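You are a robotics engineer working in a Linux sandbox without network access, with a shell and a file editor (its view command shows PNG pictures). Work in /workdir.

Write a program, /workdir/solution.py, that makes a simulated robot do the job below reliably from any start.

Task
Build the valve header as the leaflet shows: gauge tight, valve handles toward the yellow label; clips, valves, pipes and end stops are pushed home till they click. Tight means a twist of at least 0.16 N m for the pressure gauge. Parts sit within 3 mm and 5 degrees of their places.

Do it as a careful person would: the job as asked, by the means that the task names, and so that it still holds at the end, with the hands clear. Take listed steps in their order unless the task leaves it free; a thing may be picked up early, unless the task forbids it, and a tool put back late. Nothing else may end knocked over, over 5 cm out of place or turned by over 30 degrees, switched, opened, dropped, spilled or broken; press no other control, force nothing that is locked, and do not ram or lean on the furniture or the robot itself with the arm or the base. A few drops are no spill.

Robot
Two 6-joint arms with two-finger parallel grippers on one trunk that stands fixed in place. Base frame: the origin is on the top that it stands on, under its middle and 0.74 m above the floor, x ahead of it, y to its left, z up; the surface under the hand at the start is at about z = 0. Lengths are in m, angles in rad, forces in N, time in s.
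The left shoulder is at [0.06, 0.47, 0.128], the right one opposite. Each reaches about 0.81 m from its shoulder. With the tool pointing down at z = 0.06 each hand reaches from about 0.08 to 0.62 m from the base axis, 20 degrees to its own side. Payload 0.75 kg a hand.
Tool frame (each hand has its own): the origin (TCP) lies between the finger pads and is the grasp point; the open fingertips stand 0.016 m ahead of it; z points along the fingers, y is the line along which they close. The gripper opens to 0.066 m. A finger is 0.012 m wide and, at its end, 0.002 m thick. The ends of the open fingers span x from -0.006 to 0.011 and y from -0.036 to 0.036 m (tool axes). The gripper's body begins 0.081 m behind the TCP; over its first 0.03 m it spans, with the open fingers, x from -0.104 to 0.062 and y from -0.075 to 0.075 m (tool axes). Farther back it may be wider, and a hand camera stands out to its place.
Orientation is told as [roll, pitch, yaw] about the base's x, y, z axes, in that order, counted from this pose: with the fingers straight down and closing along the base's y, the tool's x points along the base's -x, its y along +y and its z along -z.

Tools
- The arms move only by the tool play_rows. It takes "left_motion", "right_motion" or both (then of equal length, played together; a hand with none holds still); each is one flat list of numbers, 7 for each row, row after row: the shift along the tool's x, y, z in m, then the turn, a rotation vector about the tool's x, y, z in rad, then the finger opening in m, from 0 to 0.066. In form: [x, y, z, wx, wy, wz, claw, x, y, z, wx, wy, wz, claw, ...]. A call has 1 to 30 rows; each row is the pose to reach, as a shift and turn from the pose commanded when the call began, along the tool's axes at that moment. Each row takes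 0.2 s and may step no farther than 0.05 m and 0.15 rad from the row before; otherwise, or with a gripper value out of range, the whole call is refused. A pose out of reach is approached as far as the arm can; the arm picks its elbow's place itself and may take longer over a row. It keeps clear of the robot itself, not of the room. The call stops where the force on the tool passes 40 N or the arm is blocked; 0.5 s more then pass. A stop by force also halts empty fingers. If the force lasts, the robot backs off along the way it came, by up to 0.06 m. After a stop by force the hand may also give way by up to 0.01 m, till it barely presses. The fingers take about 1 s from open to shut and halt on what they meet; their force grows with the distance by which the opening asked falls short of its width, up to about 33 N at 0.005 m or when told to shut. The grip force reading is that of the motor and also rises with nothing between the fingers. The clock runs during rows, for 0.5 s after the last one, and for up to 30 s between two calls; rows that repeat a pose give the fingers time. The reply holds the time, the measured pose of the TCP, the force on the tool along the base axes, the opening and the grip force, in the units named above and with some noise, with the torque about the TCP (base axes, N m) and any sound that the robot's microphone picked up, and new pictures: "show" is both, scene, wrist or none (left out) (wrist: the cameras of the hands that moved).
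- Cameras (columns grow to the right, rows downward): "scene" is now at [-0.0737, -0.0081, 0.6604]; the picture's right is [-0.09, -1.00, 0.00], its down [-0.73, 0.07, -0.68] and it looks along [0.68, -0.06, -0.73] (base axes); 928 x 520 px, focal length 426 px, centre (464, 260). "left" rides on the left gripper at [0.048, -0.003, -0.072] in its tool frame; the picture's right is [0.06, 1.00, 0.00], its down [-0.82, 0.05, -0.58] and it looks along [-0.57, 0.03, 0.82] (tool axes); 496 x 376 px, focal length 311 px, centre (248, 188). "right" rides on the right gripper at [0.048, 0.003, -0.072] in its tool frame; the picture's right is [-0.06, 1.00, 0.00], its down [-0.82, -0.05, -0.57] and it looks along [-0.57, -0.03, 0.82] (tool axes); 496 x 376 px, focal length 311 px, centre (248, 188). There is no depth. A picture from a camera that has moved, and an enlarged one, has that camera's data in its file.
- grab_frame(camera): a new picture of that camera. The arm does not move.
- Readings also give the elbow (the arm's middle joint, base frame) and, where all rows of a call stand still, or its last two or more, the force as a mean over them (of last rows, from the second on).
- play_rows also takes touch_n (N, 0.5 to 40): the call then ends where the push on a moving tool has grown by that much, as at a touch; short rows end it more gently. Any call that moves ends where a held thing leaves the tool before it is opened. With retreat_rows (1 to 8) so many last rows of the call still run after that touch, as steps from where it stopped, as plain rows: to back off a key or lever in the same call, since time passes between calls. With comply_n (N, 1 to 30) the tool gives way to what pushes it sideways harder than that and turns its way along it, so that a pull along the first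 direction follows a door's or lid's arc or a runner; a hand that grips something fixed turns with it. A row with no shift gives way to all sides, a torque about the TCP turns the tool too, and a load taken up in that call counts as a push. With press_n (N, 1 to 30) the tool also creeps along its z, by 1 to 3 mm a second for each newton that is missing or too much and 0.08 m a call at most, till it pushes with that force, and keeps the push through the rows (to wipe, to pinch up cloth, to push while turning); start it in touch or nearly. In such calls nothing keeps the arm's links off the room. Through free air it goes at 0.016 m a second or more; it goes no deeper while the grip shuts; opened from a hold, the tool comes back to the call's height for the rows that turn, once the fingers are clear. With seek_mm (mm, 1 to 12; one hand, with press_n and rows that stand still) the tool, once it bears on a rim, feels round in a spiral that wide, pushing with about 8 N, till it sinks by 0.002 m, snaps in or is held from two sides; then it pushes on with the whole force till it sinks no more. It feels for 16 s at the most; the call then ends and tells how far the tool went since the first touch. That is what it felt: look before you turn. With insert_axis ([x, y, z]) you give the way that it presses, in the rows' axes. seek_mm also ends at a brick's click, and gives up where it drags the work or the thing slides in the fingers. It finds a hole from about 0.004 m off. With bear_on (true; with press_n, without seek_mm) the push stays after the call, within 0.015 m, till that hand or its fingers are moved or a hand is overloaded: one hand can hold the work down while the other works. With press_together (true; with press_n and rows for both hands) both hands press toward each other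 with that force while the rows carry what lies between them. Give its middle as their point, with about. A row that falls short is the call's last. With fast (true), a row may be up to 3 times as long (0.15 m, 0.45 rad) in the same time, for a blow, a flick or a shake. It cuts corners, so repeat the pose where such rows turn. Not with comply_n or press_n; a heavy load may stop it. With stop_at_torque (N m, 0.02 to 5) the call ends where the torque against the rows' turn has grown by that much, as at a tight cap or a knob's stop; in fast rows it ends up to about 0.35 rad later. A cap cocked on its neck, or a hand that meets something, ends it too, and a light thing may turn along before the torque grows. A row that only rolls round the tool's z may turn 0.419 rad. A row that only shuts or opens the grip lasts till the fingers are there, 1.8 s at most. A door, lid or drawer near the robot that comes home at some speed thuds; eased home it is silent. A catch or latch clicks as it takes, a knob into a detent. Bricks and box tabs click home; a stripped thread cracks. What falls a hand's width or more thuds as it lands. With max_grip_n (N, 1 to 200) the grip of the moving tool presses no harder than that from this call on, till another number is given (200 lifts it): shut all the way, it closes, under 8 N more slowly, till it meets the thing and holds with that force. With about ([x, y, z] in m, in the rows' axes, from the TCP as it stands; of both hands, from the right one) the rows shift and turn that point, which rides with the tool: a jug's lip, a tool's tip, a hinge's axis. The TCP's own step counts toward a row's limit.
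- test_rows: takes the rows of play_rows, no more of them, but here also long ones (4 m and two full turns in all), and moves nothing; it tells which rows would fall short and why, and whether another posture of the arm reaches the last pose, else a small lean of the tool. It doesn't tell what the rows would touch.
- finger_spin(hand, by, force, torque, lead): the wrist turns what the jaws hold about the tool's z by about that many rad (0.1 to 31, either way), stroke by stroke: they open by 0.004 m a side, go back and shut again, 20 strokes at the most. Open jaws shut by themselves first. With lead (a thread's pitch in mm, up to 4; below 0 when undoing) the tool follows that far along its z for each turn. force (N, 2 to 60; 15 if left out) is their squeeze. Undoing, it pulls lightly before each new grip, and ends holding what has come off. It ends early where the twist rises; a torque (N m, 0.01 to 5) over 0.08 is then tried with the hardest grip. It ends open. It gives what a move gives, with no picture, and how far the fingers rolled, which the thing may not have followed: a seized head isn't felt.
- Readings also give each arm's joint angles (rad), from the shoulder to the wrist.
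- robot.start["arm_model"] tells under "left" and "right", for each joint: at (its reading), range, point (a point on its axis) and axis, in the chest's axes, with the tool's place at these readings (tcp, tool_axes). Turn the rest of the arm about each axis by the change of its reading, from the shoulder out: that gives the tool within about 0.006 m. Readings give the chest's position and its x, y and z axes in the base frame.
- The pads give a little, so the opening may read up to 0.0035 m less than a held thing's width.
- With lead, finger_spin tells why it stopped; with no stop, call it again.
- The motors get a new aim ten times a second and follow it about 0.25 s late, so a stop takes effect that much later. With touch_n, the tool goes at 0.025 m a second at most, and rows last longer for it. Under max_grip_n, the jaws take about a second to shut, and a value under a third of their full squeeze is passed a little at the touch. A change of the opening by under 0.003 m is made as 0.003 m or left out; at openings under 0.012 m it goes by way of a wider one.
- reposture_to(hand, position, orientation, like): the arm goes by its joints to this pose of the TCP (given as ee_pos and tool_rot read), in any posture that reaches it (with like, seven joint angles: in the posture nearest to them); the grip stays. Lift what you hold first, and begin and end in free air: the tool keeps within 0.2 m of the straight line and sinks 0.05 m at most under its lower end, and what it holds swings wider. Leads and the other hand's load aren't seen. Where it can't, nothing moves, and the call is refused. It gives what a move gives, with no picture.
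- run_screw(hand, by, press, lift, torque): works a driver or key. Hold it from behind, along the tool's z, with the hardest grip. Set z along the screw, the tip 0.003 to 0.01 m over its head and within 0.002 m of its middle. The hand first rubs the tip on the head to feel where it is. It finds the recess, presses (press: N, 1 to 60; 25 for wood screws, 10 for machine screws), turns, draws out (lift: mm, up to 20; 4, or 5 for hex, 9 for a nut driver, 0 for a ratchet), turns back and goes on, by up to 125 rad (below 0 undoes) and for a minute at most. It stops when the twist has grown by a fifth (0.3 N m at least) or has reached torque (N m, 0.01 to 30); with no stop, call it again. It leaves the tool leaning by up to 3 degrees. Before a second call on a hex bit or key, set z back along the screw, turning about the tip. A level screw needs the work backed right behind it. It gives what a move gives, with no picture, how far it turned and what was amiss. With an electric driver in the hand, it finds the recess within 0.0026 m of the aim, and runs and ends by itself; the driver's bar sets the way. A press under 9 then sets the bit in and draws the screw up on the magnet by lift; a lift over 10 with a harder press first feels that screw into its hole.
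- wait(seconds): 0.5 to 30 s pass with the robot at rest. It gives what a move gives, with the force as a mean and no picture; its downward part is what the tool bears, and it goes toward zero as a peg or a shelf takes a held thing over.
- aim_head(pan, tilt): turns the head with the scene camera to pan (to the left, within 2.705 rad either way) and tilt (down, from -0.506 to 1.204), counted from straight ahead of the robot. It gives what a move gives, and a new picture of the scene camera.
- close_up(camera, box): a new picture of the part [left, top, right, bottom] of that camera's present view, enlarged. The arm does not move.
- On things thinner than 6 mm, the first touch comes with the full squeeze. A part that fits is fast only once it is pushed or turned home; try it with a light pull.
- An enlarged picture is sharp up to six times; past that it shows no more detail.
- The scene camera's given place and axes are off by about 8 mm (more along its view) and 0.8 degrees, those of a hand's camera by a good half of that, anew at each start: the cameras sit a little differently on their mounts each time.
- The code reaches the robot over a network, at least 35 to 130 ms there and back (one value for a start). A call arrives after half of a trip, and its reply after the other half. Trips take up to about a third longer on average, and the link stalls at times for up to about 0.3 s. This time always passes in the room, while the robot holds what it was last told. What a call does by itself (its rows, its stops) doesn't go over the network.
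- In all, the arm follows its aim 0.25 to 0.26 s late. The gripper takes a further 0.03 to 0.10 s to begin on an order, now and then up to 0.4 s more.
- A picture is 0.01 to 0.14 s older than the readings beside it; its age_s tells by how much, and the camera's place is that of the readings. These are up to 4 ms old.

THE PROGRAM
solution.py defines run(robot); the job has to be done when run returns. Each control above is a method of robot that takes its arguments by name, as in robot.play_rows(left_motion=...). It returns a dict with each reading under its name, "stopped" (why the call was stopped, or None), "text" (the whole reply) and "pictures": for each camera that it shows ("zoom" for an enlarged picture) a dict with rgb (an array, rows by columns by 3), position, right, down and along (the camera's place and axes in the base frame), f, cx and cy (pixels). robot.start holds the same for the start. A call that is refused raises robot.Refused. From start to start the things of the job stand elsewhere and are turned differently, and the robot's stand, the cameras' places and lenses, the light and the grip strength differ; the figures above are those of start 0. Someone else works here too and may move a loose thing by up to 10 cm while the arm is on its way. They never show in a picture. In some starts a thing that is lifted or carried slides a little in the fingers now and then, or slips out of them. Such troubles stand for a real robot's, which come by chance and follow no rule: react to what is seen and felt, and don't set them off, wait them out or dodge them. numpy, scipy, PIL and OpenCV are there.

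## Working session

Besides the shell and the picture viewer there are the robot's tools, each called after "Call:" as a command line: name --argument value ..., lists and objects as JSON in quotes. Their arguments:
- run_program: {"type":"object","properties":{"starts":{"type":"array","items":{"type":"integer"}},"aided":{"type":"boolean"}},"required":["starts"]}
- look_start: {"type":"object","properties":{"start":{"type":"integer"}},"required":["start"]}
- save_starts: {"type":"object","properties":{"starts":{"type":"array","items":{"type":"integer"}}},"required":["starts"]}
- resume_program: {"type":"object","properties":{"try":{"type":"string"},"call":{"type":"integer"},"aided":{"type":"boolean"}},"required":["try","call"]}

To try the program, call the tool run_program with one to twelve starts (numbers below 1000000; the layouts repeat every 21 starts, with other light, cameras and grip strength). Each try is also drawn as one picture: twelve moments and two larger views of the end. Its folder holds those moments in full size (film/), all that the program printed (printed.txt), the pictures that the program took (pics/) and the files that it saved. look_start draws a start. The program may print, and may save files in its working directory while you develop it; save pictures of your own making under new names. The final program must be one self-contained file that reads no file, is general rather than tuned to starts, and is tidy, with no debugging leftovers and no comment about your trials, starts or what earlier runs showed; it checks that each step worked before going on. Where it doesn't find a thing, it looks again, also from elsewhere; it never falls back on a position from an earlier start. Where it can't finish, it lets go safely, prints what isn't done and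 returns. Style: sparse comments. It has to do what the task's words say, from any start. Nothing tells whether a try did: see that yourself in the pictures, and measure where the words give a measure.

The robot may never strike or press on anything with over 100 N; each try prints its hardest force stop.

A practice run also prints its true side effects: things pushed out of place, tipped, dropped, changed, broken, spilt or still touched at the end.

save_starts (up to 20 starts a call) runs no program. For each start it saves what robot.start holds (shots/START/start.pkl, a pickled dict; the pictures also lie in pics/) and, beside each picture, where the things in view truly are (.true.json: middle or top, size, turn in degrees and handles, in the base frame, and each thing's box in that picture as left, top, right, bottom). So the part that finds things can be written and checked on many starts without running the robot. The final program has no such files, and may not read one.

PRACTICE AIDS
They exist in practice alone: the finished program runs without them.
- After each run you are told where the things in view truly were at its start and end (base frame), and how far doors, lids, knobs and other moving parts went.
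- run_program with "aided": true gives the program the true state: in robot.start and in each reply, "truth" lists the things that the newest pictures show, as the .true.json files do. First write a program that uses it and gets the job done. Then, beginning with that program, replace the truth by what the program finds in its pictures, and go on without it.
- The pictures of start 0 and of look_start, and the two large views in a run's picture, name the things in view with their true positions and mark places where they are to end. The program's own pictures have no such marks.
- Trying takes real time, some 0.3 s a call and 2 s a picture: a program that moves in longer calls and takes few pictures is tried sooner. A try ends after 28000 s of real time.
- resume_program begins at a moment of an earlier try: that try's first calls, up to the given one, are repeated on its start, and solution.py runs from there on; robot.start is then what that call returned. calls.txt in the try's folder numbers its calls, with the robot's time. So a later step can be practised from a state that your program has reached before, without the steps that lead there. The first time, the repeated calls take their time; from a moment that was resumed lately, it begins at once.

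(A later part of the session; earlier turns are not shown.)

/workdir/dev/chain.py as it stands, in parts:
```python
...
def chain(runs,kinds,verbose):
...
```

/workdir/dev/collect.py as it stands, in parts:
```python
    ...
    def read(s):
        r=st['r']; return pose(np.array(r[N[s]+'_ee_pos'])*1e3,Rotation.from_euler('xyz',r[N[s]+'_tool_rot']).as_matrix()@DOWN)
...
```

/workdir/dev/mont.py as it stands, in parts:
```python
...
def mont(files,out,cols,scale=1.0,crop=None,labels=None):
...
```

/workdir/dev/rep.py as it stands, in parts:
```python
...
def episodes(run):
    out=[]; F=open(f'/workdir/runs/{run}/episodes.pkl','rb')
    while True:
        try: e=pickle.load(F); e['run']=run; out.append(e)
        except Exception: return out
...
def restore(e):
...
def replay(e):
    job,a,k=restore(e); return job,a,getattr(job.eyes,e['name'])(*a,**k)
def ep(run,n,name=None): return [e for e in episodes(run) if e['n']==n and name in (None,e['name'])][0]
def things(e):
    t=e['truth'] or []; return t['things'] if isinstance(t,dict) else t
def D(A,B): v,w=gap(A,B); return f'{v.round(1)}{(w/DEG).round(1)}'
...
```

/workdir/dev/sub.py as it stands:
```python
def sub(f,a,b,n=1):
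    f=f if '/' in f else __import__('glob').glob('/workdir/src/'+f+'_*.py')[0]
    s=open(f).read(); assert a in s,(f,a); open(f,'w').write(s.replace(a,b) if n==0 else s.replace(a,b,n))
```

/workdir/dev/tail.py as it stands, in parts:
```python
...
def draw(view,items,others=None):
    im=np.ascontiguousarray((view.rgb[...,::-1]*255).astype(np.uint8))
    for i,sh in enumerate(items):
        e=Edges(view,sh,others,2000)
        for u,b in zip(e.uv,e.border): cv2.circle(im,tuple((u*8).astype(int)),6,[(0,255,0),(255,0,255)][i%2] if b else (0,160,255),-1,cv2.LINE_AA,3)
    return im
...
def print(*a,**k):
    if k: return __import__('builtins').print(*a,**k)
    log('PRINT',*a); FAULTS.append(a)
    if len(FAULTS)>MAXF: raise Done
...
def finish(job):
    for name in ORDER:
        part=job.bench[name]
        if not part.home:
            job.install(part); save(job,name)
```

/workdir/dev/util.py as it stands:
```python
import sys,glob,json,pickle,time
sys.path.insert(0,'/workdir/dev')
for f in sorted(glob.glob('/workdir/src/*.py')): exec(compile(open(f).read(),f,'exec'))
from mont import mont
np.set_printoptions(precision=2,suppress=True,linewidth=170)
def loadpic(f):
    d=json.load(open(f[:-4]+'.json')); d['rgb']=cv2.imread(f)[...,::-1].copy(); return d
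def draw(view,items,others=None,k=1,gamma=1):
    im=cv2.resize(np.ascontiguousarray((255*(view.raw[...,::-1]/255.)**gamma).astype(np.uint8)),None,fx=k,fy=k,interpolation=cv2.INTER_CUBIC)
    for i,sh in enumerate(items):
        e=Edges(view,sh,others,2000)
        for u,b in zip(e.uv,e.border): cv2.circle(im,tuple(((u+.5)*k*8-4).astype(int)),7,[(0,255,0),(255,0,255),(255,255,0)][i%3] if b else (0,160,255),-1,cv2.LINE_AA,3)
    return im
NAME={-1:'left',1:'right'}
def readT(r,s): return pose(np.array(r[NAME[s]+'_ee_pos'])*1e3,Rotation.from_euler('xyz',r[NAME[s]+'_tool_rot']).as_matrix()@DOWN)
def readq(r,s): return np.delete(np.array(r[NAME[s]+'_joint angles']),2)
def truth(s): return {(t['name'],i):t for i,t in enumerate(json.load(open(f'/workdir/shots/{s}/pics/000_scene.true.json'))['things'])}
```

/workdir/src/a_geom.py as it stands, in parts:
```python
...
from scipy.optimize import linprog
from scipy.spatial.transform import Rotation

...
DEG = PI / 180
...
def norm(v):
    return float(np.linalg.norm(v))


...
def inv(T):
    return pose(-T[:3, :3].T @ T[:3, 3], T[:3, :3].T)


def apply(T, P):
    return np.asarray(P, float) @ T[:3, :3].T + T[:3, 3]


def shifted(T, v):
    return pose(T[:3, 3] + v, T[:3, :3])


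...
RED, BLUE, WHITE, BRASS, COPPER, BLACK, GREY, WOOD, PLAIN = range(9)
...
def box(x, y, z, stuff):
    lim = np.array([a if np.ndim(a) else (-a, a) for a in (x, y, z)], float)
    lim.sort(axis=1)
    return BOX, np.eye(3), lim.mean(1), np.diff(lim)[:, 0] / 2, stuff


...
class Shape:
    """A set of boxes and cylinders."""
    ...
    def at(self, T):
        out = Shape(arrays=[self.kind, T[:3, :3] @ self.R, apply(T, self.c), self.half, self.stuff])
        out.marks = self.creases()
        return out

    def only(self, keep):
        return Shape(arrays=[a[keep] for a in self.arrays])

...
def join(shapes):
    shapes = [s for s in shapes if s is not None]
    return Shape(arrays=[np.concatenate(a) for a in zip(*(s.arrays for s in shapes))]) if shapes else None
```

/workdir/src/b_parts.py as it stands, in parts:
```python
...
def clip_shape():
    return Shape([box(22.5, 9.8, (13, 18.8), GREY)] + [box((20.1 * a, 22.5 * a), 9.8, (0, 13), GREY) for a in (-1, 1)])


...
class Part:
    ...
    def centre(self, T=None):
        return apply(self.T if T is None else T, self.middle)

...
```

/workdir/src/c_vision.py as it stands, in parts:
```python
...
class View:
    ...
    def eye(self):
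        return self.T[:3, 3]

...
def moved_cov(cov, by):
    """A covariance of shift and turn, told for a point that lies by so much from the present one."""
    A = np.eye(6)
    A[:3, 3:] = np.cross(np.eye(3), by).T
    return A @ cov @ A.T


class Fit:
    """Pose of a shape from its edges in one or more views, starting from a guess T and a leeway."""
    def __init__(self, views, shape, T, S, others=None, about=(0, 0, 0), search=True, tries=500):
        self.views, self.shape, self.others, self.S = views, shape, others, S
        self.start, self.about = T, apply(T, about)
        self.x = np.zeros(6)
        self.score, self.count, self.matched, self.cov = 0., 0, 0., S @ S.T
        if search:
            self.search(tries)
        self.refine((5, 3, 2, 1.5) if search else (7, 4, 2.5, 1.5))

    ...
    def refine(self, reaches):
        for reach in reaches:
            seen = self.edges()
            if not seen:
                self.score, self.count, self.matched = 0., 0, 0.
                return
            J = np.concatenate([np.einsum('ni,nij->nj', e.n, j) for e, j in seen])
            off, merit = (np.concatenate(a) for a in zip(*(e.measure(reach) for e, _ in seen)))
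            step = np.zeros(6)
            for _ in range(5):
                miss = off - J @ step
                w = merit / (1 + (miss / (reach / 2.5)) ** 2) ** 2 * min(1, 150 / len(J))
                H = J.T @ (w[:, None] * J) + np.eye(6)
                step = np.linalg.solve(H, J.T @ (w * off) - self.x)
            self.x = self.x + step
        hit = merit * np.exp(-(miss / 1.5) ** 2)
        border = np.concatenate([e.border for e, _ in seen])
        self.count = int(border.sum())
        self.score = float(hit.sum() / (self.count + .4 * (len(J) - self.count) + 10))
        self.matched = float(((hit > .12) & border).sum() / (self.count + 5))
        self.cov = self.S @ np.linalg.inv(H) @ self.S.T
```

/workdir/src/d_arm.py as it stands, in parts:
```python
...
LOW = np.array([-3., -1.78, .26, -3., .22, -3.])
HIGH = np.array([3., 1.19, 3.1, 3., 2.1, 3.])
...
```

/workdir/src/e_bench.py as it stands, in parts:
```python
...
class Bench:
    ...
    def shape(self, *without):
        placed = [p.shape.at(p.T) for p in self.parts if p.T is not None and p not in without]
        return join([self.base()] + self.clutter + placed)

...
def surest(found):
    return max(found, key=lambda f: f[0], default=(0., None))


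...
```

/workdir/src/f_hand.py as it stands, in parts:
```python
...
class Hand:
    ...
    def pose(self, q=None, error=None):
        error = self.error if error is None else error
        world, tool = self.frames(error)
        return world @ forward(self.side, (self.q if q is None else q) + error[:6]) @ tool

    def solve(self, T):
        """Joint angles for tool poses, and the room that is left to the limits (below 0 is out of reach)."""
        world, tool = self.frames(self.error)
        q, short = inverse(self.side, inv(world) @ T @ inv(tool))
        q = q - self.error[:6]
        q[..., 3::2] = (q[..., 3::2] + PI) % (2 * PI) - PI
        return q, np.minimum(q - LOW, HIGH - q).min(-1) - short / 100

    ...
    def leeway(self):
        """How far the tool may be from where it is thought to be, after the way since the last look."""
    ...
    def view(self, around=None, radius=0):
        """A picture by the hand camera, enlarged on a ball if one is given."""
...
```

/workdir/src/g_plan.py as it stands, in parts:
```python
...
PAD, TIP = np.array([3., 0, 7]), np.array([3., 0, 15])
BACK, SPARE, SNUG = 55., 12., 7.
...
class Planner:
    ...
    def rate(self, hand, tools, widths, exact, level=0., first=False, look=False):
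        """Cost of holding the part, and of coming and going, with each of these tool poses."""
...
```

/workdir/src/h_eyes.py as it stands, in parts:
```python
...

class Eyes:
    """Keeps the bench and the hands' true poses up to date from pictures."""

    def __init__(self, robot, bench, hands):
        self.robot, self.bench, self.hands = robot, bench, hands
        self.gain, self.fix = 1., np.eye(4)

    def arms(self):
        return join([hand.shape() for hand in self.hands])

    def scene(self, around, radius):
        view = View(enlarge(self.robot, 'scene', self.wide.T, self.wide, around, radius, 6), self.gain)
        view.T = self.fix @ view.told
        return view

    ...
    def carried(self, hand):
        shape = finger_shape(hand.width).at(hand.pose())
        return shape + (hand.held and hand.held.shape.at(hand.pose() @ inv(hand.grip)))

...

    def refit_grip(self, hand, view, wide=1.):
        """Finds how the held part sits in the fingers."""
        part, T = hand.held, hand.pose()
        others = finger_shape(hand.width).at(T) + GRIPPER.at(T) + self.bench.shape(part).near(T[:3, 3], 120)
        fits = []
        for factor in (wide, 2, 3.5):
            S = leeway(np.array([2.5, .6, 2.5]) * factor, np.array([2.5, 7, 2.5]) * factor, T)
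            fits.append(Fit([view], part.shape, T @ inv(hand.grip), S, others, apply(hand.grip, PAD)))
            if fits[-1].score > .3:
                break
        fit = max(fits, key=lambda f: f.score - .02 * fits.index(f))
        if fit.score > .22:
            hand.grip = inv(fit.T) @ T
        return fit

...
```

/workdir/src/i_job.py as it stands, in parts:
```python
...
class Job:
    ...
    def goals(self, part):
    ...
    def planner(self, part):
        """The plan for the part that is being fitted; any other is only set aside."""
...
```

```bash
cd /workdir; cp -r src /tmp/src_039; cat > /tmp/e1.py <<'E'
exec(open('dev/sub.py').read())
sub('b',"""    return Shape([box(22.5, 9.8, (13, 18.8), GREY)] + [box((20.1 * a, 22.5 * a), 9.8, (0, 13), GREY) for a in (-1, 1)])""",
"""    return Shape([box(22.6, 9.8, (13, 18.7), GREY)] + [box((20 * a, 22.8 * a), 10.05, (0, 13), GREY) for a in (-1, 1)])""")
s=open('src/h_eyes.py').read()
i=s.index("    def refit_grip(")
s=s[:i]+'''    def refit_grip(self, hand, views, sways=SWAYS):
        """Finds how the held part sits in the fingers; that it has turned there is believed only where it shows well."""
        part, T = hand.held, hand.pose()
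        others = hand.shape() + self.bench.shape(part).near(T[:3, 3], 120)
        fits = []
        for shift, spin, toll in sways:
            S = leeway([shift, .6, shift], [1.5, spin, 1.5], T)
            fit = Fit(views, part.shape, T @ inv(hand.grip), S, others, apply(hand.grip, PAD))
            fits.append((fit.score - toll, fit))
            if fit.score > .5:
                break
        _, fit = surest(fits)
        if fit.score > .2:
            hand.grip = inv(fit.T) @ T
        return fit

    def check_grip(self, hand):
        part = hand.held
        return self.refit_grip(hand, [hand.view(part.centre(hand.pose() @ inv(hand.grip)), part.radius + 8)]).score

    def held_pose(self, hand, spot, reach):
        """The held part's pose against what lies within reach of a spot, seen from the hand and from the head."""
        part = hand.held
        target = self.bench.shape(part).near(spot, reach + 30)
        target = target.only(target.stuff != WOOD)
        near, far = hand.view(spot + 6 * Z, max(reach, 45)), self.scene(spot + 15 * Z, reach + 20)
        aim = Fit([near], target, np.eye(4), leeway(1.2, .3), self.carried(hand), spot, tries=250)
        off, cov = (aim.T, 2 * aim.cov) if aim.score > .2 else (np.eye(4), aim.S @ aim.S.T)
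        arms = hand.other.shape() + hand.shape(inv(off) @ hand.pose())
        sight = Fit([far], target, np.eye(4), leeway(1.5, .1), arms + part.shape.at(hand.pose() @ inv(hand.grip)), spot, tries=250)
        far.T = off @ inv(sight.T) @ far.T
        self.refit_grip(hand, [near] + [far] * (sight.score > .2))
        grip = self.refit_grip(hand, [near], [(1, .1, 0)])
        T = hand.pose() @ inv(hand.grip)
        if sight.score > .2:
            cov = cov + moved_cov(grip.cov, spot - grip.about) * 2 + np.diag([.3] * 3 + [.3 * DEG] * 3) ** 2
            fit = Fit([far], part.shape, T, np.linalg.cholesky(cov), (arms + target).at(off), apply(inv(T), spot), tries=250)
            if fit.score > .2:
                T = fit.T
        return inv(off) @ T, grip.score
'''
s=s.replace('''looking

class Eyes''','''looking

# how far a held part may have slid (mm) and turned (degrees), and by how much better it then has to fit
SWAYS = ((2, .1, 0), (2.5, 6, .04), (5, 14, .06), (8, 25, .08))


class Eyes''')
open('src/h_eyes.py','w').write(s)
E
python3 /tmp/e1.py; cat dev/sub.py; cat > dev/ch2.sh <<'E'
#!/bin/bash
cd /workdir; python3 dev/chain.py clip,gauge,header $@ > /tmp/c1.txt & python3 dev/chain.py stop,pipe,valve $@ > /tmp/c2.txt; wait; cat /tmp/c1.txt /tmp/c2.txt
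E
chmod +x dev/ch2.sh; time V=1 dev/ch2.sh 037 039
```

```text
def sub(f,a,b,n=1):
    f=f if '/' in f else __import__('glob').glob('/workdir/src/'+f+'_*.py')[0]
    s=open(f).read(); assert a in s,(f,a); open(f,'w').write(s.replace(a,b) if n==0 else s.replace(a,b,n))
7_start49 90 first clip 1 chec [-0.4  4.8 -7.8] tilt 16.9 true 0 sc 0.42
7_start49 140 second clip 4 chec [-1.  -1.5  1.8] tilt 13.9 true 3 sc 0.29
7_start51 129 second clip 3 held [0.2 1.1 0.1] tilt 0.2 true 5 sc 0.35
7_start51 132 second clip 4 held [ 0.1  0.2 -0. ] tilt 0.7 true 5 sc 0.35
7_start51 135 second clip 5 held [-0.2  0.6  0.1] tilt 0.1 true 5 sc 0.32
9_start46 89 first clip 1 chec [-1.3  1.3 -7. ] tilt 12.3 true 21 sc 0.42
9_start47 152 first clip 5 chec [-0.1 -0.4 -2.3] tilt 1.2 true 11 sc 0.39
9_start50 132 second clip 1 chec [-2.   0.6 -1.4] tilt 12.8 true 0 sc 0.40
9_start50 135 second clip 2 chec [-0.2 -2.1 -2. ] tilt 1.3 true 11 sc 0.41
9_start50 139 second clip 3 held [-0.1 -1.5 -1. ] tilt 6.0 true 10 sc 0.34
9_start51 93 first clip 1 chec [-3.1 -3.2  5.3] tilt 3.5 true 18 sc 0.40
9_start51 96 first clip 2 chec [ 0.3 -7.7  1.9] tilt 90.0 true 105 sc 0.44
['clip'] 147 tilt err rms 3.2 med 0.9 >3.5: 12 | held 73 xy med 0.71 >2: 0 mean [-0.   -0.07 -0.6 ]
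7_start49 198 gauge 3 held [-2.   1.3  0.9] tilt 0.4 true 0 sc 0.23
9_start48 198 gauge 1 chec [-1.9  0.8 -1. ] tilt 83.8 true 91 sc 0.50
9_start48 201 gauge 2 chec [-1.3 -0.4 -2.6] tilt 0.4 true 5 sc 0.38
9_start48 205 gauge 3 held [-1.5  1.2  0.7] tilt 0.1 true 5 sc 0.38
9_start48 208 gauge 4 held [-1.7  0.9  0.4] tilt 0.3 true 6 sc 0.38
9_start50 235 gauge 3 held [ 3.2  0.5 -5.1] tilt 0.4 true 1 sc 0.27
['gauge'] 32 tilt err rms 2.0 med 0.6 >3.5: 4 | held 12 xy med 0.64 >2: 2 mean [ 0.2   0.4  -0.74]
7_start44 51 header 1 chec [ 2.2 -5.5  0.4] tilt 1.2 true 7 sc 0.18
['header'] 61 tilt err rms 1.2 med 0.6 >3.5: 1 | held 30 xy med 0.65 >2: 0 mean [-0.45  0.17  0.28]
7_start49 619 white stop 3 held [-1.5 -1.3  0.9] tilt 3.4 true 2 sc 0.38
7_start49 622 white stop 4 held [-1.5 -2.   0.5] tilt 6.3 true 5 sc 0.43
7_start49 625 white stop 5 held [-0.4 -2.1  0.4] tilt 3.2 true 2 sc 0.38
9_start45 1055 white stop 1 chec [ 3.9 -0.8 -1.6] tilt 4.5 true 0 sc 0.46
9_start45 1058 white stop 2 chec [ 4.8 -0.8 -1.8] tilt 0.4 true 4 sc 0.47
9_start45 1074 white stop 1 chec [ 4.2  0.  -1.7] tilt 4.7 true 1 sc 0.43
9_start48 590 red stop 1 chec [-0.1  0.6  1.1] tilt 11.9 true 0 sc 0.25
9_start48 592 red stop 2 chec [-0.5 -0.8  1.1] tilt 2.4 true 11 sc 0.30
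9_start48 596 red stop 3 held [-0.5 -0.3  0.9] tilt 2.3 true 11 sc 0.36
9_start48 599 red stop 4 held [ 0.2 -0.6  0.9] tilt 0.9 true 13 sc 0.34
9_start48 602 red stop 5 held [-0.6 -0.1  0.8] tilt 1.1 true 13 sc 0.31
9_start50 647 white stop 1 chec [ 4.  -4.9 -5.2] tilt 28.0 true 0 sc 0.23
9_start50 650 white stop 2 chec [-5.4  3.2 -5.5] tilt 10.4 true 31 sc 0.35
9_start50 654 white stop 3 held [-3.7  1.5 -4.4] tilt 5.0 true 25 sc 0.28
9_start50 657 white stop 4 held [-3.6  1.6 -2.7] tilt 1.7 true 22 sc 0.35
9_start50 664 white stop 5 chec [-5.4  3.5 -4.8] tilt 2.0 true 25 sc 0.32
9_start50 667 white stop 6 held [-3.6  1.2  8.2] tilt 2.3 true 23 sc 0.26
9_start50 674 white stop 7 chec [-2.9  3.4  5.6] tilt 1.2 true 36 sc 0.12
9_start50 753 blue stop 2 chec [0.8 4.1 0.9] tilt 4.9 true 1 sc 0.55
9_start50 757 blue stop 3 held [1.2 3.6 1.4] tilt 2.2 true 3 sc 0.58
9_start50 760 blue stop 4 chec [-6.8  3.6 -0.6] tilt 1.2 true 5 sc 0.54
9_start50 776 blue stop 1 chec [-5.8  3.3 -0.3] tilt 4.6 true 0 sc 0.54
9_start50 778 blue stop 2 chec [-5.2  4.   0. ] tilt 0.4 true 4 sc 0.54
9_start50 795 blue stop 1 chec [-5.9  3.7 -0.9] tilt 4.7 true 0 sc 0.55
9_start50 798 blue stop 2 chec [-5.7  4.   0.4] tilt 1.2 true 5 sc 0.54
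['stop'] 66 tilt err rms 8.7 med 1.0 >3.5: 21 | held 28 xy med 1.09 >2: 7 mean [ 0.07 -0.06  0.39]
9_start50 531 red pipe 5 held [-0.3 -2.  -1.8] tilt 12.3 true 12 sc 0.27
['pipe'] 73 tilt err rms 0.6 med 0.4 >3.5: 0 | held 41 xy med 1.00 >2: 1 mean [ 0.52 -0.17 -0.42]
['valve'] 100 tilt err rms 0.7 med 0.4 >3.5: 0 | held 34 xy med 1.09 >2: 0 mean [-0.73 -0.32  0.25]
real	1m31.244s
user	2m49.547s
sys	0m1.481s
```

```bash
cd /workdir; cat > /tmp/t5.py <<'E'
exec(open('/workdir/dev/rep.py').read())
ims=[];lab=[]
for run,n in [('037_start49',90),('039_start50',132),('039_start47',138),('039_start45',1055),('039_start48',590),('039_start50',776),('039_start48',198),('039_start46',89)]:
    job,a,k=restore(ep(run,n,'check_grip')); hand=a[0]; part=hand.held; T=hand.pose()
    v=hand.view(part.centre(hand.pose() @ inv(hand.grip)), part.radius + 8)
    others = hand.shape() + job.bench.shape(part).near(T[:3, 3], 120)
    fs=[Fit([v],part.shape,T@inv(hand.grip),leeway([sh,.6,sh],[1.5,sp,1.5],T),others,apply(hand.grip,PAD)) for sh,sp,_ in SWAYS]
    print(run,n,part.name,' | '.join('%.2f m%.2f n%d t%.0f'%(f.score,f.matched,f.count,np.arccos(f.T[2,2])/DEG) for f in fs))
    b=max(fs[1:],key=lambda f:f.score)
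    for f in (fs[0],b): ims.append(draw(v,[part.shape.at(f.T)],others,gamma=.7)); lab.append(f'{run} {n} {f.score:.2f}')
mont(ims,'/workdir/view/m.jpg',4,.95,labels=lab)
E
python3 /tmp/t5.py
```

```text
037_start49 90 first clip 0.25 m0.60 n72 t2 | 0.27 m0.58 n72 t1 | 0.42 m0.69 n63 t17 | 0.42 m0.69 n62 t17
039_start50 132 second clip 0.25 m0.42 n69 t3 | 0.39 m0.76 n86 t12 | 0.38 m0.68 n60 t14 | 0.39 m0.68 n60 t14
039_start47 138 first clip 0.35 m0.70 n69 t0 | 0.33 m0.70 n69 t1 | 0.42 m0.78 n59 t13 | 0.43 m0.83 n60 t13
039_start45 1055 white stop 0.36 m0.74 n87 t2 | 0.46 m0.93 n75 t5 | 0.36 m0.78 n86 t2 | 0.46 m0.93 n75 t5
039_start48 590 red stop 0.19 m0.68 n110 t6 | 0.23 m0.72 n75 t12 | 0.27 m0.78 n83 t11 | 0.20 m0.54 n36 t25
039_start50 776 blue stop 0.46 m0.90 n86 t1 | 0.53 m0.87 n70 t5 | 0.54 m0.88 n75 t5 | 0.53 m0.87 n70 t5
039_start48 198 gauge 0.50 m0.84 n69 t96 | 0.50 m0.83 n70 t95 | 0.50 m0.81 n70 t95 | 0.50 m0.85 n68 t96
039_start46 89 first clip 0.33 m0.52 n59 t15 | 0.48 m0.75 n82 t13 | 0.41 m0.79 n70 t13 | 0.39 m0.73 n65 t12
```

View /workdir/view/m.jpg

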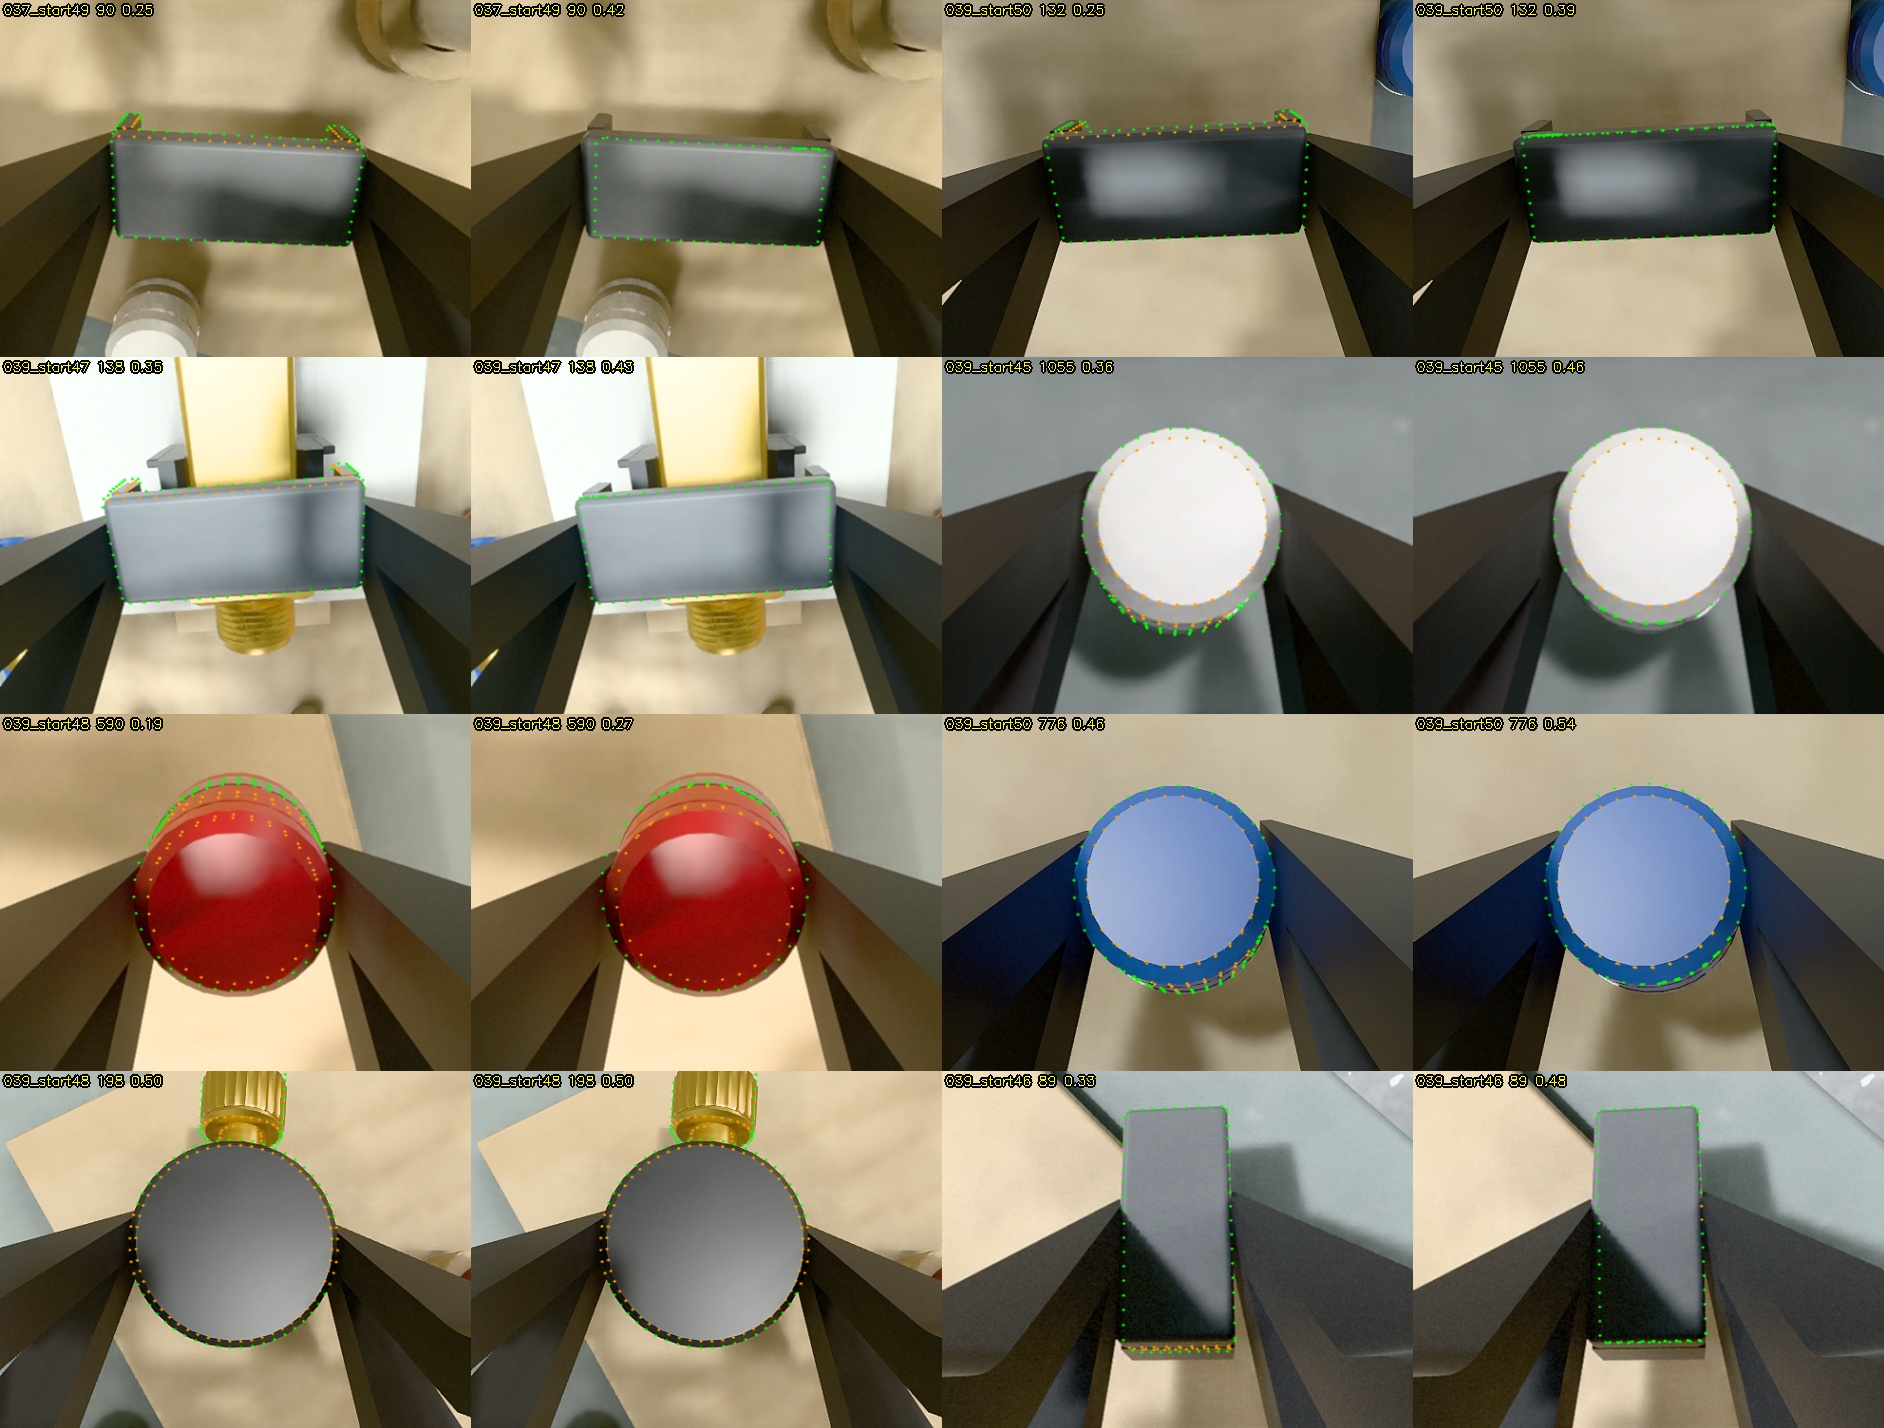

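```bash
cd /workdir; cat > /tmp/e2.py <<'E'
exec(open('dev/sub.py').read())
sub('c',"""        self.cov = self.S @ np.linalg.inv(H) @ self.S.T
""","""        self.cov = self.S @ np.linalg.inv(H) @ self.S.T
        crowd = np.concatenate([np.exp(-cdist(e.uv, e.uv, 'sqeuclidean') / 100).sum(1) for e, _ in seen])
        self.explained = float(((hit - .08) / crowd).sum())
""")
sub('c',"""        self.matched = float(((hit > .12) & border).sum() / (self.count + 5))
""","")
sub('c',"self.score, self.count, self.matched, self.cov = 0., 0, 0., S @ S.T","self.score, self.count, self.explained, self.cov = 0., 0, 0., S @ S.T")
sub('c',"self.score, self.count, self.matched = 0., 0, 0.","self.score, self.count, self.explained = 0., 0, 0.")
sub('a',"from scipy.spatial.transform","from scipy.spatial.distance import cdist\nfrom scipy.spatial.transform")
sub('h',"""            fits.append((fit.score - toll, fit))
            if fit.score > .5:
                break
""","""            fits.append((fit.explained / toll, fit))
            if fit.score > .5:
                break
""")
sub('h',"SWAYS = ((2, .1, 0), (2.5, 6, .04), (5, 14, .06), (8, 25, .08))","SWAYS = ((2, .1, 1), (2.5, 6, 1.1), (5, 14, 1.15), (8, 25, 1.2))")
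sub('h',"[(1, .1, 0)]","[(1, .1, 1)]")
E
grep -n "matched" src/*.py dev/*.py | cut -c1-120; python3 /tmp/e2.py; sed -i "s/m%.2f n%d t%.0f'%(f.score,f.matched/e%.1f n%d t%.0f'%(f.score,f.explained/" /tmp/t5.py; python3 /tmp/t5.py;  V=1 dev/ch2.sh 037 039
```

```text
src/c_vision.py:203:        self.score, self.count, self.matched, self.cov = 0., 0, 0., S @ S.T
src/c_vision.py:248:                self.score, self.count, self.matched = 0., 0, 0.
src/c_vision.py:263:        self.matched = float(((hit > .12) & border).sum() / (self.count + 5))
dev/geo.py:30:    f=Fit(vs,mount(G)+board,M,leeway(8,.8),about=[0,0,0]); print(f.score,f.matched,gap(M,f.T),time.time()-
037_start49 90 first clip 0.25 e10.5 n72 t2 | 0.27 e11.1 n72 t1 | 0.42 e14.6 n63 t17 | 0.42 e14.6 n62 t17
039_start50 132 second clip 0.25 e10.9 n69 t3 | 0.39 e15.6 n86 t12 | 0.38 e15.7 n60 t14 | 0.39 e15.8 n60 t14
039_start47 138 first clip 0.35 e15.5 n69 t0 | 0.33 e14.0 n69 t1 | 0.42 e16.0 n59 t13 | 0.43 e16.3 n60 t13
039_start45 1055 white stop 0.36 e17.2 n87 t2 | 0.46 e15.3 n75 t5 | 0.36 e16.8 n86 t2 | 0.46 e15.2 n75 t5
039_start48 590 red stop 0.19 e2.7 n110 t6 | 0.23 e3.7 n75 t12 | 0.27 e3.7 n83 t11 | 0.20 e5.6 n36 t25
039_start50 776 blue stop 0.46 e20.5 n86 t1 | 0.53 e17.3 n70 t5 | 0.54 e17.4 n75 t5 | 0.53 e17.2 n70 t5
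039_start48 198 gauge 0.50 e17.5 n69 t96 | 0.50 e17.4 n70 t95 | 0.50 e17.5 n70 t95 | 0.50 e17.6 n68 t96
039_start46 89 first clip 0.33 e9.6 n59 t15 | 0.48 e11.9 n82 t13 | 0.41 e11.7 n70 t13 | 0.39 e11.3 n65 t12
7_start49 90 first clip 1 chec [-0.4  4.8 -7.8] tilt 16.9 true 0 sc 0.42
7_start49 140 second clip 4 chec [-1.  -1.5  1.8] tilt 13.9 true 3 sc 0.29
7_start51 123 second clip 1 chec [ 1.3 -1.7 -0.2] tilt 4.7 true 0 sc 0.33
7_start51 125 second clip 2 chec [ 1.1 -4.4  3. ] tilt 16.5 true 4 sc 0.38
7_start51 129 second clip 3 held [0.2 1.1 0.1] tilt 0.2 true 5 sc 0.36
7_start51 132 second clip 4 held [ 0.   0.3 -0. ] tilt 0.7 true 5 sc 0.35
7_start51 135 second clip 5 held [-0.3  0.6  0.1] tilt 0.2 true 5 sc 0.31
9_start45 328 second clip 1 chec [-0.7  0.1  0.4] tilt 3.6 true 0 sc 0.28
9_start46 89 first clip 1 chec [-1.3  1.3 -7. ] tilt 12.3 true 21 sc 0.42
9_start50 132 second clip 1 chec [-2.   0.6 -1.4] tilt 12.7 true 0 sc 0.40
9_start50 135 second clip 2 chec [-0.6 -2.1 -1.9] tilt 1.1 true 11 sc 0.41
9_start50 139 second clip 3 held [ 0.  -2.4 -0.6] tilt 1.1 true 10 sc 0.41
9_start50 146 second clip 4 chec [-0.9 -0.5 -2.9] tilt 0.8 true 11 sc 0.38
9_start50 149 second clip 5 held [-0.4 -2.3 -2.6] tilt 12.7 true 1 sc 0.41
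['clip'] 147 tilt err rms 3.1 med 0.8 >3.5: 14 | held 73 xy med 0.74 >2: 2 mean [-0.   -0.07 -0.6 ]
7_start49 198 gauge 3 held [-2.   1.3  0.9] tilt 0.3 true 0 sc 0.23
9_start48 198 gauge 1 chec [-1.9  0.8 -1. ] tilt 83.8 true 91 sc 0.50
9_start48 201 gauge 2 chec [-1.3 -0.4 -2.6] tilt 0.4 true 5 sc 0.39
9_start48 205 gauge 3 held [-1.5  1.2  0.7] tilt 0.1 true 5 sc 0.38
9_start48 208 gauge 4 held [-1.7  0.9  0.5] tilt 0.3 true 6 sc 0.37
9_start50 235 gauge 3 held [ 3.2  0.5 -5.1] tilt 0.2 true 1 sc 0.27
['gauge'] 32 tilt err rms 2.0 med 0.5 >3.5: 4 | held 12 xy med 0.82 >2: 2 mean [ 0.22  0.41 -0.75]
['header'] 61 tilt err rms 0.8 med 0.5 >3.5: 0 | held 30 xy med 0.73 >2: 0 mean [-0.47  0.17  0.3 ]
7_start49 619 white stop 3 held [-1.5 -1.3  0.9] tilt 3.4 true 2 sc 0.38
7_start49 622 white stop 4 held [-1.5 -2.   0.5] tilt 6.3 true 5 sc 0.43
7_start49 625 white stop 5 held [-0.6 -1.9  0.5] tilt 7.8 true 2 sc 0.35
9_start48 590 red stop 1 chec [-1.2  0.9  0.6] tilt 19.5 true 0 sc 0.20
9_start48 592 red stop 2 chec [-4.1 -1.7 -2.8] tilt 20.0 true 11 sc 0.45
9_start48 596 red stop 3 held [-0.5  0.1  1.3] tilt 5.1 true 11 sc 0.29
9_start50 647 white stop 1 chec [3.6 0.6 0.8] tilt 27.6 true 0 sc 0.20
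9_start50 650 white stop 2 chec [-1.   3.3  5.1] tilt 8.2 true 31 sc 0.25
9_start50 654 white stop 3 held [-0.6  1.5  4.3] tilt 2.7 true 25 sc 0.27
9_start50 657 white stop 4 held [-3.6  1.9 -1.4] tilt 0.6 true 22 sc 0.40
9_start50 664 white stop 5 chec [-5.3  3.6 -2.9] tilt 0.5 true 25 sc 0.32
9_start50 667 white stop 6 held [-3.   1.4  7.1] tilt 3.9 true 23 sc 0.27
9_start50 674 white stop 7 chec [-2.4  3.5  4.5] tilt 2.4 true 36 sc 0.14
9_start50 757 blue stop 3 held [ 1.4 -2.1 -0.3] tilt 3.0 true 3 sc 0.57
['stop'] 66 tilt err rms 8.6 med 0.8 >3.5: 11 | held 28 xy med 1.17 >2: 5 mean [ 0.08 -0.09  0.42]
9_start45 892 red pipe 5 held [ 2.5  0.3 -2. ] tilt 0.5 true 2 sc 0.22
['pipe'] 73 tilt err rms 0.7 med 0.4 >3.5: 0 | held 41 xy med 1.06 >2: 1 mean [ 0.74 -0.06 -0.44]
['valve'] 100 tilt err rms 0.6 med 0.5 >3.5: 0 | held 34 xy med 1.01 >2: 0 mean [-0.6  -0.04  0.07]
```

```bash
cd /workdir; cat > /tmp/t4.py <<'E'
exec(open('/workdir/dev/rep.py').read())
V=[]
for run in ['039_start45','039_start46','039_start51','039_start47','039_start50','039_start48','039_start44','037_start49','037_start60','037_start51']:
    first=False; k=0
    for e in episodes(run):
        if e['name']=='spot': first=True
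        if e['name']=='check_grip' and first:
            first=False
            job,a,_=restore(e); hand=a[0]; part=hand.held
            if part.kind!='clip' or hand.width<43: continue
            k+=1
            if k>3: continue
            T=hand.pose(); v=hand.view(part.centre(T@inv(hand.grip)), part.radius + 8)
            V.append([v,T@inv(hand.grip),hand.shape(),T,apply(hand.grip,PAD)])
print(len(V))
def model(wb,wl,h,c,lo,xo,xi,xb):
    s=[box((xi*a,xo*a),wl,(0,lo),GREY) for a in (-1,1)]
    s+=[box(xb,wb,(lo,h-c),GREY)]+[box(xb-c,wb-c,(h-c-.5,h),GREY)]*int(c>.01)
    return Shape(s)
def ev(p,update=False):
    sh=model(*p); out=[]; z=[]
    for it in V:
        v,T,hid,tool,ab=it[:5]
        f=Fit([v],sh,T if update else it[5],leeway([1.5,.6,1.5],[1.5,.1,1.5],tool),hid,ab,search=update,tries=300)
        out.append((f.explained,f.score)); z.append((f.T[:3,3]-T[:3,3])@v.T[:3,2])
        if update: it[5:]=[f.T]
    return np.r_[np.mean(out,0),np.mean(z)]
J=lambda r:r[0]-.8*abs(r[2])
for c in (0,.6):
  p=np.array([9.8,10.05,18.7,c,13,22.8,20,22.6]); best=ev(p,True); best=ev(p); print(best)
  for step in (.3,.2):
    for i in range(8):
        if i==3 and not c: continue
        for s in (1,-1):
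            moved=False
            while True:
                q=p.copy(); q[i]+=s*step
                if c and q[3]<.05 or abs(q[5]-22.7)>.45 or abs(q[2]-18.8)>.5: break
                r=ev(q)
                if J(r)>J(best)+.03: p,best,moved=q,r,True
                else: break
            if moved: break
    best=ev(p,True); best=ev(p); print(p,best,flush=True)
E
time python3 /tmp/t4.py
```

```text
21
[11.9   0.29  1.14]
[ 9.8   9.75 18.4   0.   12.7  22.8  20.   22.3 ] [12.01  0.3   0.55]
[ 9.8   9.75 18.4   0.   12.9  22.8  20.   22.3 ] [12.22  0.3   0.51]
[8.95 0.29 0.56]
[10.1  10.05 18.4   0.3  13.   22.8  20.   22.6 ] [10.83  0.3   1.2 ]
[ 9.9   9.45 18.4   0.1  13.   23.   20.   22.2 ] [11.45  0.32  0.59]
real	0m19.455s
user	0m19.005s
sys	0m0.338s
```

```bash
cd /workdir; cat > /tmp/e3.py <<'E'
exec(open('dev/sub.py').read())
sub('b',"[box(22.6, 9.8, (13, 18.7), GREY)] + [box((20 * a, 22.8 * a), 10.05, (0, 13), GREY)","[box(22.35, 9.8, (13, 18.5), GREY)] + [box((20 * a, 22.8 * a), 9.8, (0, 13), GREY)")
sub('h',"fits.append((fit.explained / toll, fit))","fits.append(((fit.explained + 12) / toll ** (3 if part.kind == 'clip' and hand.width > 40 else 1), fit))")
sub('h',"SWAYS = ((2, .1, 1), (2.5, 6, 1.1), (5, 14, 1.15), (8, 25, 1.2))","SWAYS = ((2, .1, 1), (2.5, 6, 1.08), (5, 14, 1.17), (8, 25, 1.25))")
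sub('h',"        if fit.score > .2:\n            hand.grip","        if fit.score > .15:\n            hand.grip")
E
python3 /tmp/e3.py; V=1 dev/ch2.sh 037 039 | grep -v "start50 6[4-7]. white"
```

```text
7_start51 125 second clip 2 chec [ 1.2 -2.6 -0.1] tilt 0.5 true 4 sc 0.34
7_start51 129 second clip 3 held [0.2 1.  0. ] tilt 1.3 true 5 sc 0.36
7_start51 132 second clip 4 held [-0.   0.3 -0.1] tilt 0.3 true 5 sc 0.35
7_start51 135 second clip 5 held [-0.7  0.7 -0.2] tilt 0.9 true 5 sc 0.31
9_start46 89 first clip 1 chec [-1.7  0.7 -3.5] tilt 15.3 true 21 sc 0.33
9_start51 93 first clip 1 chec [-3.9 -3.3  5.5] tilt 3.5 true 18 sc 0.43
9_start51 96 first clip 2 chec [ 0.4 -7.9  2.5] tilt 90.0 true 105 sc 0.42
['clip'] 147 tilt err rms 2.2 med 0.9 >3.5: 7 | held 73 xy med 0.83 >2: 0 mean [-0.02 -0.01 -0.09]
7_start49 198 gauge 3 held [-1.9  1.2  0.9] tilt 0.4 true 0 sc 0.23
9_start48 198 gauge 1 chec [-1.9  0.8 -1. ] tilt 83.8 true 91 sc 0.50
9_start48 201 gauge 2 chec [-1.3 -0.4 -2.6] tilt 0.4 true 5 sc 0.39
9_start48 205 gauge 3 held [-1.6  1.3  0.6] tilt 0.2 true 5 sc 0.38
9_start48 208 gauge 4 held [-1.8  1.   0.4] tilt 0.2 true 6 sc 0.38
9_start50 235 gauge 3 held [ 3.2  0.5 -5. ] tilt 0.2 true 1 sc 0.27
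['gauge'] 32 tilt err rms 2.1 med 0.7 >3.5: 4 | held 12 xy med 0.65 >2: 4 mean [ 0.1   0.23 -0.81]
9_start44 47 header 3 held [-2.   0.3  2. ] tilt 0.5 true 0 sc 0.36
['header'] 61 tilt err rms 0.8 med 0.5 >3.5: 0 | held 30 xy med 0.67 >2: 1 mean [-0.43  0.2   0.29]
7_start49 619 white stop 3 held [-1.5 -1.3  0.9] tilt 3.4 true 2 sc 0.38
7_start49 622 white stop 4 held [-1.5 -2.   0.5] tilt 6.3 true 5 sc 0.43
7_start49 625 white stop 5 held [-0.4 -2.1  0.4] tilt 3.2 true 2 sc 0.38
9_start50 757 blue stop 3 held [1.3 2.8 2. ] tilt 3.5 true 3 sc 0.57
['stop'] 66 tilt err rms 7.6 med 0.7 >3.5: 7 | held 28 xy med 1.14 >2: 6 mean [0.08 0.03 0.39]
9_start50 528 red pipe 4 held [ 1.2 -2.6 -1.5] tilt 13.2 true 12 sc 0.25
9_start50 531 red pipe 5 held [ 0.  -2.8 -1.7] tilt 13.5 true 12 sc 0.24
['pipe'] 73 tilt err rms 0.7 med 0.4 >3.5: 0 | held 41 xy med 1.00 >2: 2 mean [ 0.84 -0.25 -0.28]
['valve'] 100 tilt err rms 0.6 med 0.4 >3.5: 0 | held 34 xy med 1.09 >2: 0 mean [-0.68 -0.16  0.17]
```

```bash
cd /workdir; cat > dev/moves.py <<'E'
exec(open('/workdir/dev/rep.py').read())
for d in sorted(d for p in sys.argv[1:] for d in glob.glob('/workdir/runs/'+p+'*')):
    run=os.path.basename(d)
    if not os.path.exists(d+'/episodes.pkl'): continue
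    last={}; touched=set()
    for e in episodes(run):
        L=pickle.loads(e['head'])[0]
        for h in L['hands']:
            if h['held']: touched.add(h['held'].replace('first ','').replace('second ',''))
        for t in things(e):
            n=t['name']; c=np.array(t['centre'])*1e3
            if 'clip' in n: continue
            if n in last and norm(c-last[n][0])>8 and not any(all(w in n for w in k.split()) for k in touched): print(run,last[n][1],e['n'],n,last[n][0],c)
            last[n]=c,e['n']
E
python3 dev/moves.py 03; grep -l "left the tool" runs/03*/log.txt
```

```text
037_start46 52 65 red pipe length [520. 285.  57.] [1449.  -80. -732.]
037_start47 42 53 white end stop [491. 331.  25.] [473. 325.  25.]
039_start48 647 649 blue end stop [ 357. -426.   11.] [ 290. -465.   11.]
039_start52 58 70 pressure gauge [585. 190.  25.] [561. 160.  25.]
039_start52 58 70 red push-fit valve [ 387. -255.   24.] [ 271. -322.   10.]
039_start52 58 70 white push-fit valve [ 561. -248.   24.] [ 525. -267.   24.]
039_start52 58 70 blue push-fit valve [ 331. -124.   24.] [ 313. -159.   24.]
039_start52 58 70 red pipe length [520. 285.  57.] [495. 253.  57.]
039_start52 58 70 white pipe length [445. 285.  57.] [420. 252.  57.]
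039_start52 58 70 blue pipe length [370. 285.  57.] [345. 251.  57.]
039_start52 58 70 red end stop [ 445. -313.   11.] [ 442. -347.   11.]
039_start52 58 70 white end stop [530. 378.  25.] [504. 347.  25.]
039_start52 58 70 blue end stop [ 253. -349.   12.] [ 209. -343.   12.]
runs/037_start46/log.txt
```

```bash
cd /workdir; cat dev/layout.py; cat > /tmp/t6.py <<'E'
exec(open('/workdir/dev/rep.py').read())
e=ep('039_start45',452,'check_grip'); job,a,r=replay(e); hand=a[0]; part=hand.held; job.current=part
pl=job.planner(part); T=pl.goals[0]
print(part.T,inv(hand.grip))
tool=T@hand.grip
q,room=hand.solve(np.array([tool,tool@pose(-BACK*Z),shifted(tool,22*Z)])); print(q,room,LOW,HIGH)
print(pl.rate(hand,tool[None],np.array([hand.width]),True),pl.rate(hand,tool[None],np.array([hand.width]),False))
c=np.argmin([norm(G-hand.grip) for G in pl.grips.T[:,0]]); G=pl.grips.T[c,0]; print(D(G,hand.grip),pl.finish[:,c]); tool=T@G
q,room=hand.solve(np.array([tool,tool@pose(-BACK*Z),shifted(tool,22*Z)])); print(q,room)
E
python3 /tmp/t6.py
```

```text
exec(open("/workdir/dev/util.py").read())
class FakeRobot:
    def __init__(s,st): s.start=pickle.load(open(f'/workdir/shots/{st}/start.pkl','rb'))
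def alltruth(st):
    out={}
    for k in (st,st+21):
        if k<40:
            for c in ('scene','left','right'):
                for t in json.load(open(f'/workdir/shots/{k}/pics/000_{c}.true.json'))['things']:
                    out[t['name'],round(t['centre'][0],2) if 'clip' in t['name'] else 0,round(t['centre'][1],1) if 'clip' in t['name'] else 0]=t
    return list(out.values())
def bench_of(st):
    b=Bench(); tr=alltruth(st); get=lambda n:[t for t in tr if n in t['name']]
    C=lambda t:np.array(t['centre'])*1e3
    my=C(get('header mount')[0])[1]; M=b.board=b.mount=pose([425,my,14]); t=get('leaflet')[0]
    b.clutter=[TRAY.at(M@pose([-125,445,-14])),LEAFLET.at(pose(C(t)*[1,1,0],rot(Z*(t['yaw']-90)*DEG)))]
    clips=get('clip')
    for p in b.parts:
        t=clips.pop() if p.kind=='clip' and clips else ([x for x in get(p.kind) if (p.colour or '') in x['name'] and (p.kind!='header' or 'brass' in x['name'])]+[None])[0]
        if t is None or (p.kind=='clip' and 'clip' not in t['name']): print('missing',st,p.name); continue
        yaw,tilt=t['yaw']*DEG,t['tilt']*DEG; R=rot(Z*yaw)
        if p.kind=='header': R=rot(Z*(yaw-PI/2)); mid=[0,-9,8.5]
        elif p.kind=='clip': R=rot(Z*(yaw+PI/2)); mid=[0,0,9.5]
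        elif p.kind=='pipe': mid=[0,0,42.5]
        elif p.kind=='stop': R=R@rot(X*tilt); mid=[0,0,11]
        elif p.kind=='gauge': mid=[0,0,35]; R=frame(heading(yaw-PI/2),-Z) if t['tilt']>45 else rot(Z*(yaw-PI/2))
        else:
            mid=[6.6,0,31]; R=rot(Z*(yaw-PI/2))
            if t['tilt']>45:
                a=heading(yaw+PI/2); a=a*np.sin(tilt)+Z*abs(np.cos(tilt))*np.sign(a[0]); R=frame(a,heading(yaw)-.29*Z)
        p.T=pose(C(t)-R@mid,R)
        if p.kind!='pipe': p.T=b.settled(p,p.T,-Z)
    return b
def make_job(st):
    job=Job(FakeRobot(st)); job.bench=job.eyes.bench=bench_of(st)
    for h in job.hands: h.q=h.solve(park_pose(h.side))[0]
    return job
if __name__=='__main__':
  for st in map(int,sys.argv[1:]):
    job=make_job(st); b=job.bench; line=f'{st} my{b.mount[1,3]:.0f}'; t0=time.time()
    for n in ORDER[:int(__import__('os').environ.get('N',13))]:
        p=job.current=b[n]; gs=job.goals(p); line+=' |'+(n[0]+n.split()[-1][0] if ' ' in n else n[:2]); done=False
        try:
            if p.T is None: raise Trouble('?')
            for k in range(5):
                pl=job.planner(p); h,G,w,firm=pl.pick()
                if k==0: line+=f' {pl.total:.0f}:'
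                h.q=route(h,h.solve(p.T@G@pose(-BACK*Z))[0],b.shape(),w+SPARE)[-1]
                h.grip,h.width,h.held=G,w,p; h.q=h.solve(p.T@G)[0]; h.follow=lambda path,*a,h=h,**k:setattr(h,'q',path[-1]); h.q=h.solve(shifted(p.T@G,pl.drag(h,p.T@G,w) if p.weight>3 else 0))[0]; p.T=h.pose()@inv(G); h.load=p.weight
                if p.weight>3: line+='[%.0f]'%stretch(h.side,h.pose()[:3,3])
                h.q=h.solve(shifted(p.T@G,Z*lift_of(p)))[0]
                T,twin,done=pl.put(h,firm); G=h.grip=twin@G; line+=f'{h.name[0]}{w:.0f}'+('' if done else '>')
                path=route(h,h.solve(shifted(T@G,Z*lift_of(p)))[0],b.shape(p),w); h.load=0
                if p.weight>3: line+='(z%.0f to %.0f %.0f)'%(h.pose(path)[:,2,3].max(),*T[:2,3])
                if done: line+='/%.0f/%.1f'%(np.degrees(np.arccos(-(T@G)[2,2])),h.solve(T@G)[0][2])
                p.T=T; h.held=None; h.q=h.solve(T@G@pose(-BACK*Z))[0]
                if done: break
        except Trouble as e:
            line+=' FAIL('+str(e)[:9]+')'+(str(p.centre().round()) if p.T is not None else '')
            for h in job.hands: h.held=None; h.q=h.solve(park_pose(h.side))[0]
        if not done: p.T=gs[0]
        p.home=True
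    print(line,f'{time.time()-t0:.0f}s',flush=True)
[[ -0.01   0.86  -0.51 478.93]
 [  0.01  -0.51  -0.86 430.44]
 [ -1.    -0.02  -0.     9.94]
 [  0.     0.     0.     1.  ]] [[-0.56 -0.   -0.83 42.17]
 [-0.    1.    0.    0.01]
 [ 0.83  0.01 -0.56 33.09]
 [ 0.    0.    0.    1.  ]]
[[ 1.13  0.52  1.45 -1.06  1.02  1.7 ]
 [ 1.22  0.43  1.5  -1.02  1.12  1.7 ]
 [ 1.13  0.49  1.42 -1.03  1.05  1.64]] [0.67 0.76 0.7 ] [-3.   -1.78  0.26 -3.    0.22 -3.  ] [3.   1.19 3.1  3.   2.1  3.  ]
[0.67] [0.67]
[-0.7 -0.2  2.1][0.2 0.  0.3] [0.67  inf]
[[ 1.13  0.52  1.46 -1.06  1.01  1.71]
 [ 1.22  0.42  1.51 -1.03  1.11  1.71]
 [ 1.13  0.49  1.43 -1.03  1.04  1.65]] [0.67 0.77 0.7 ]
```

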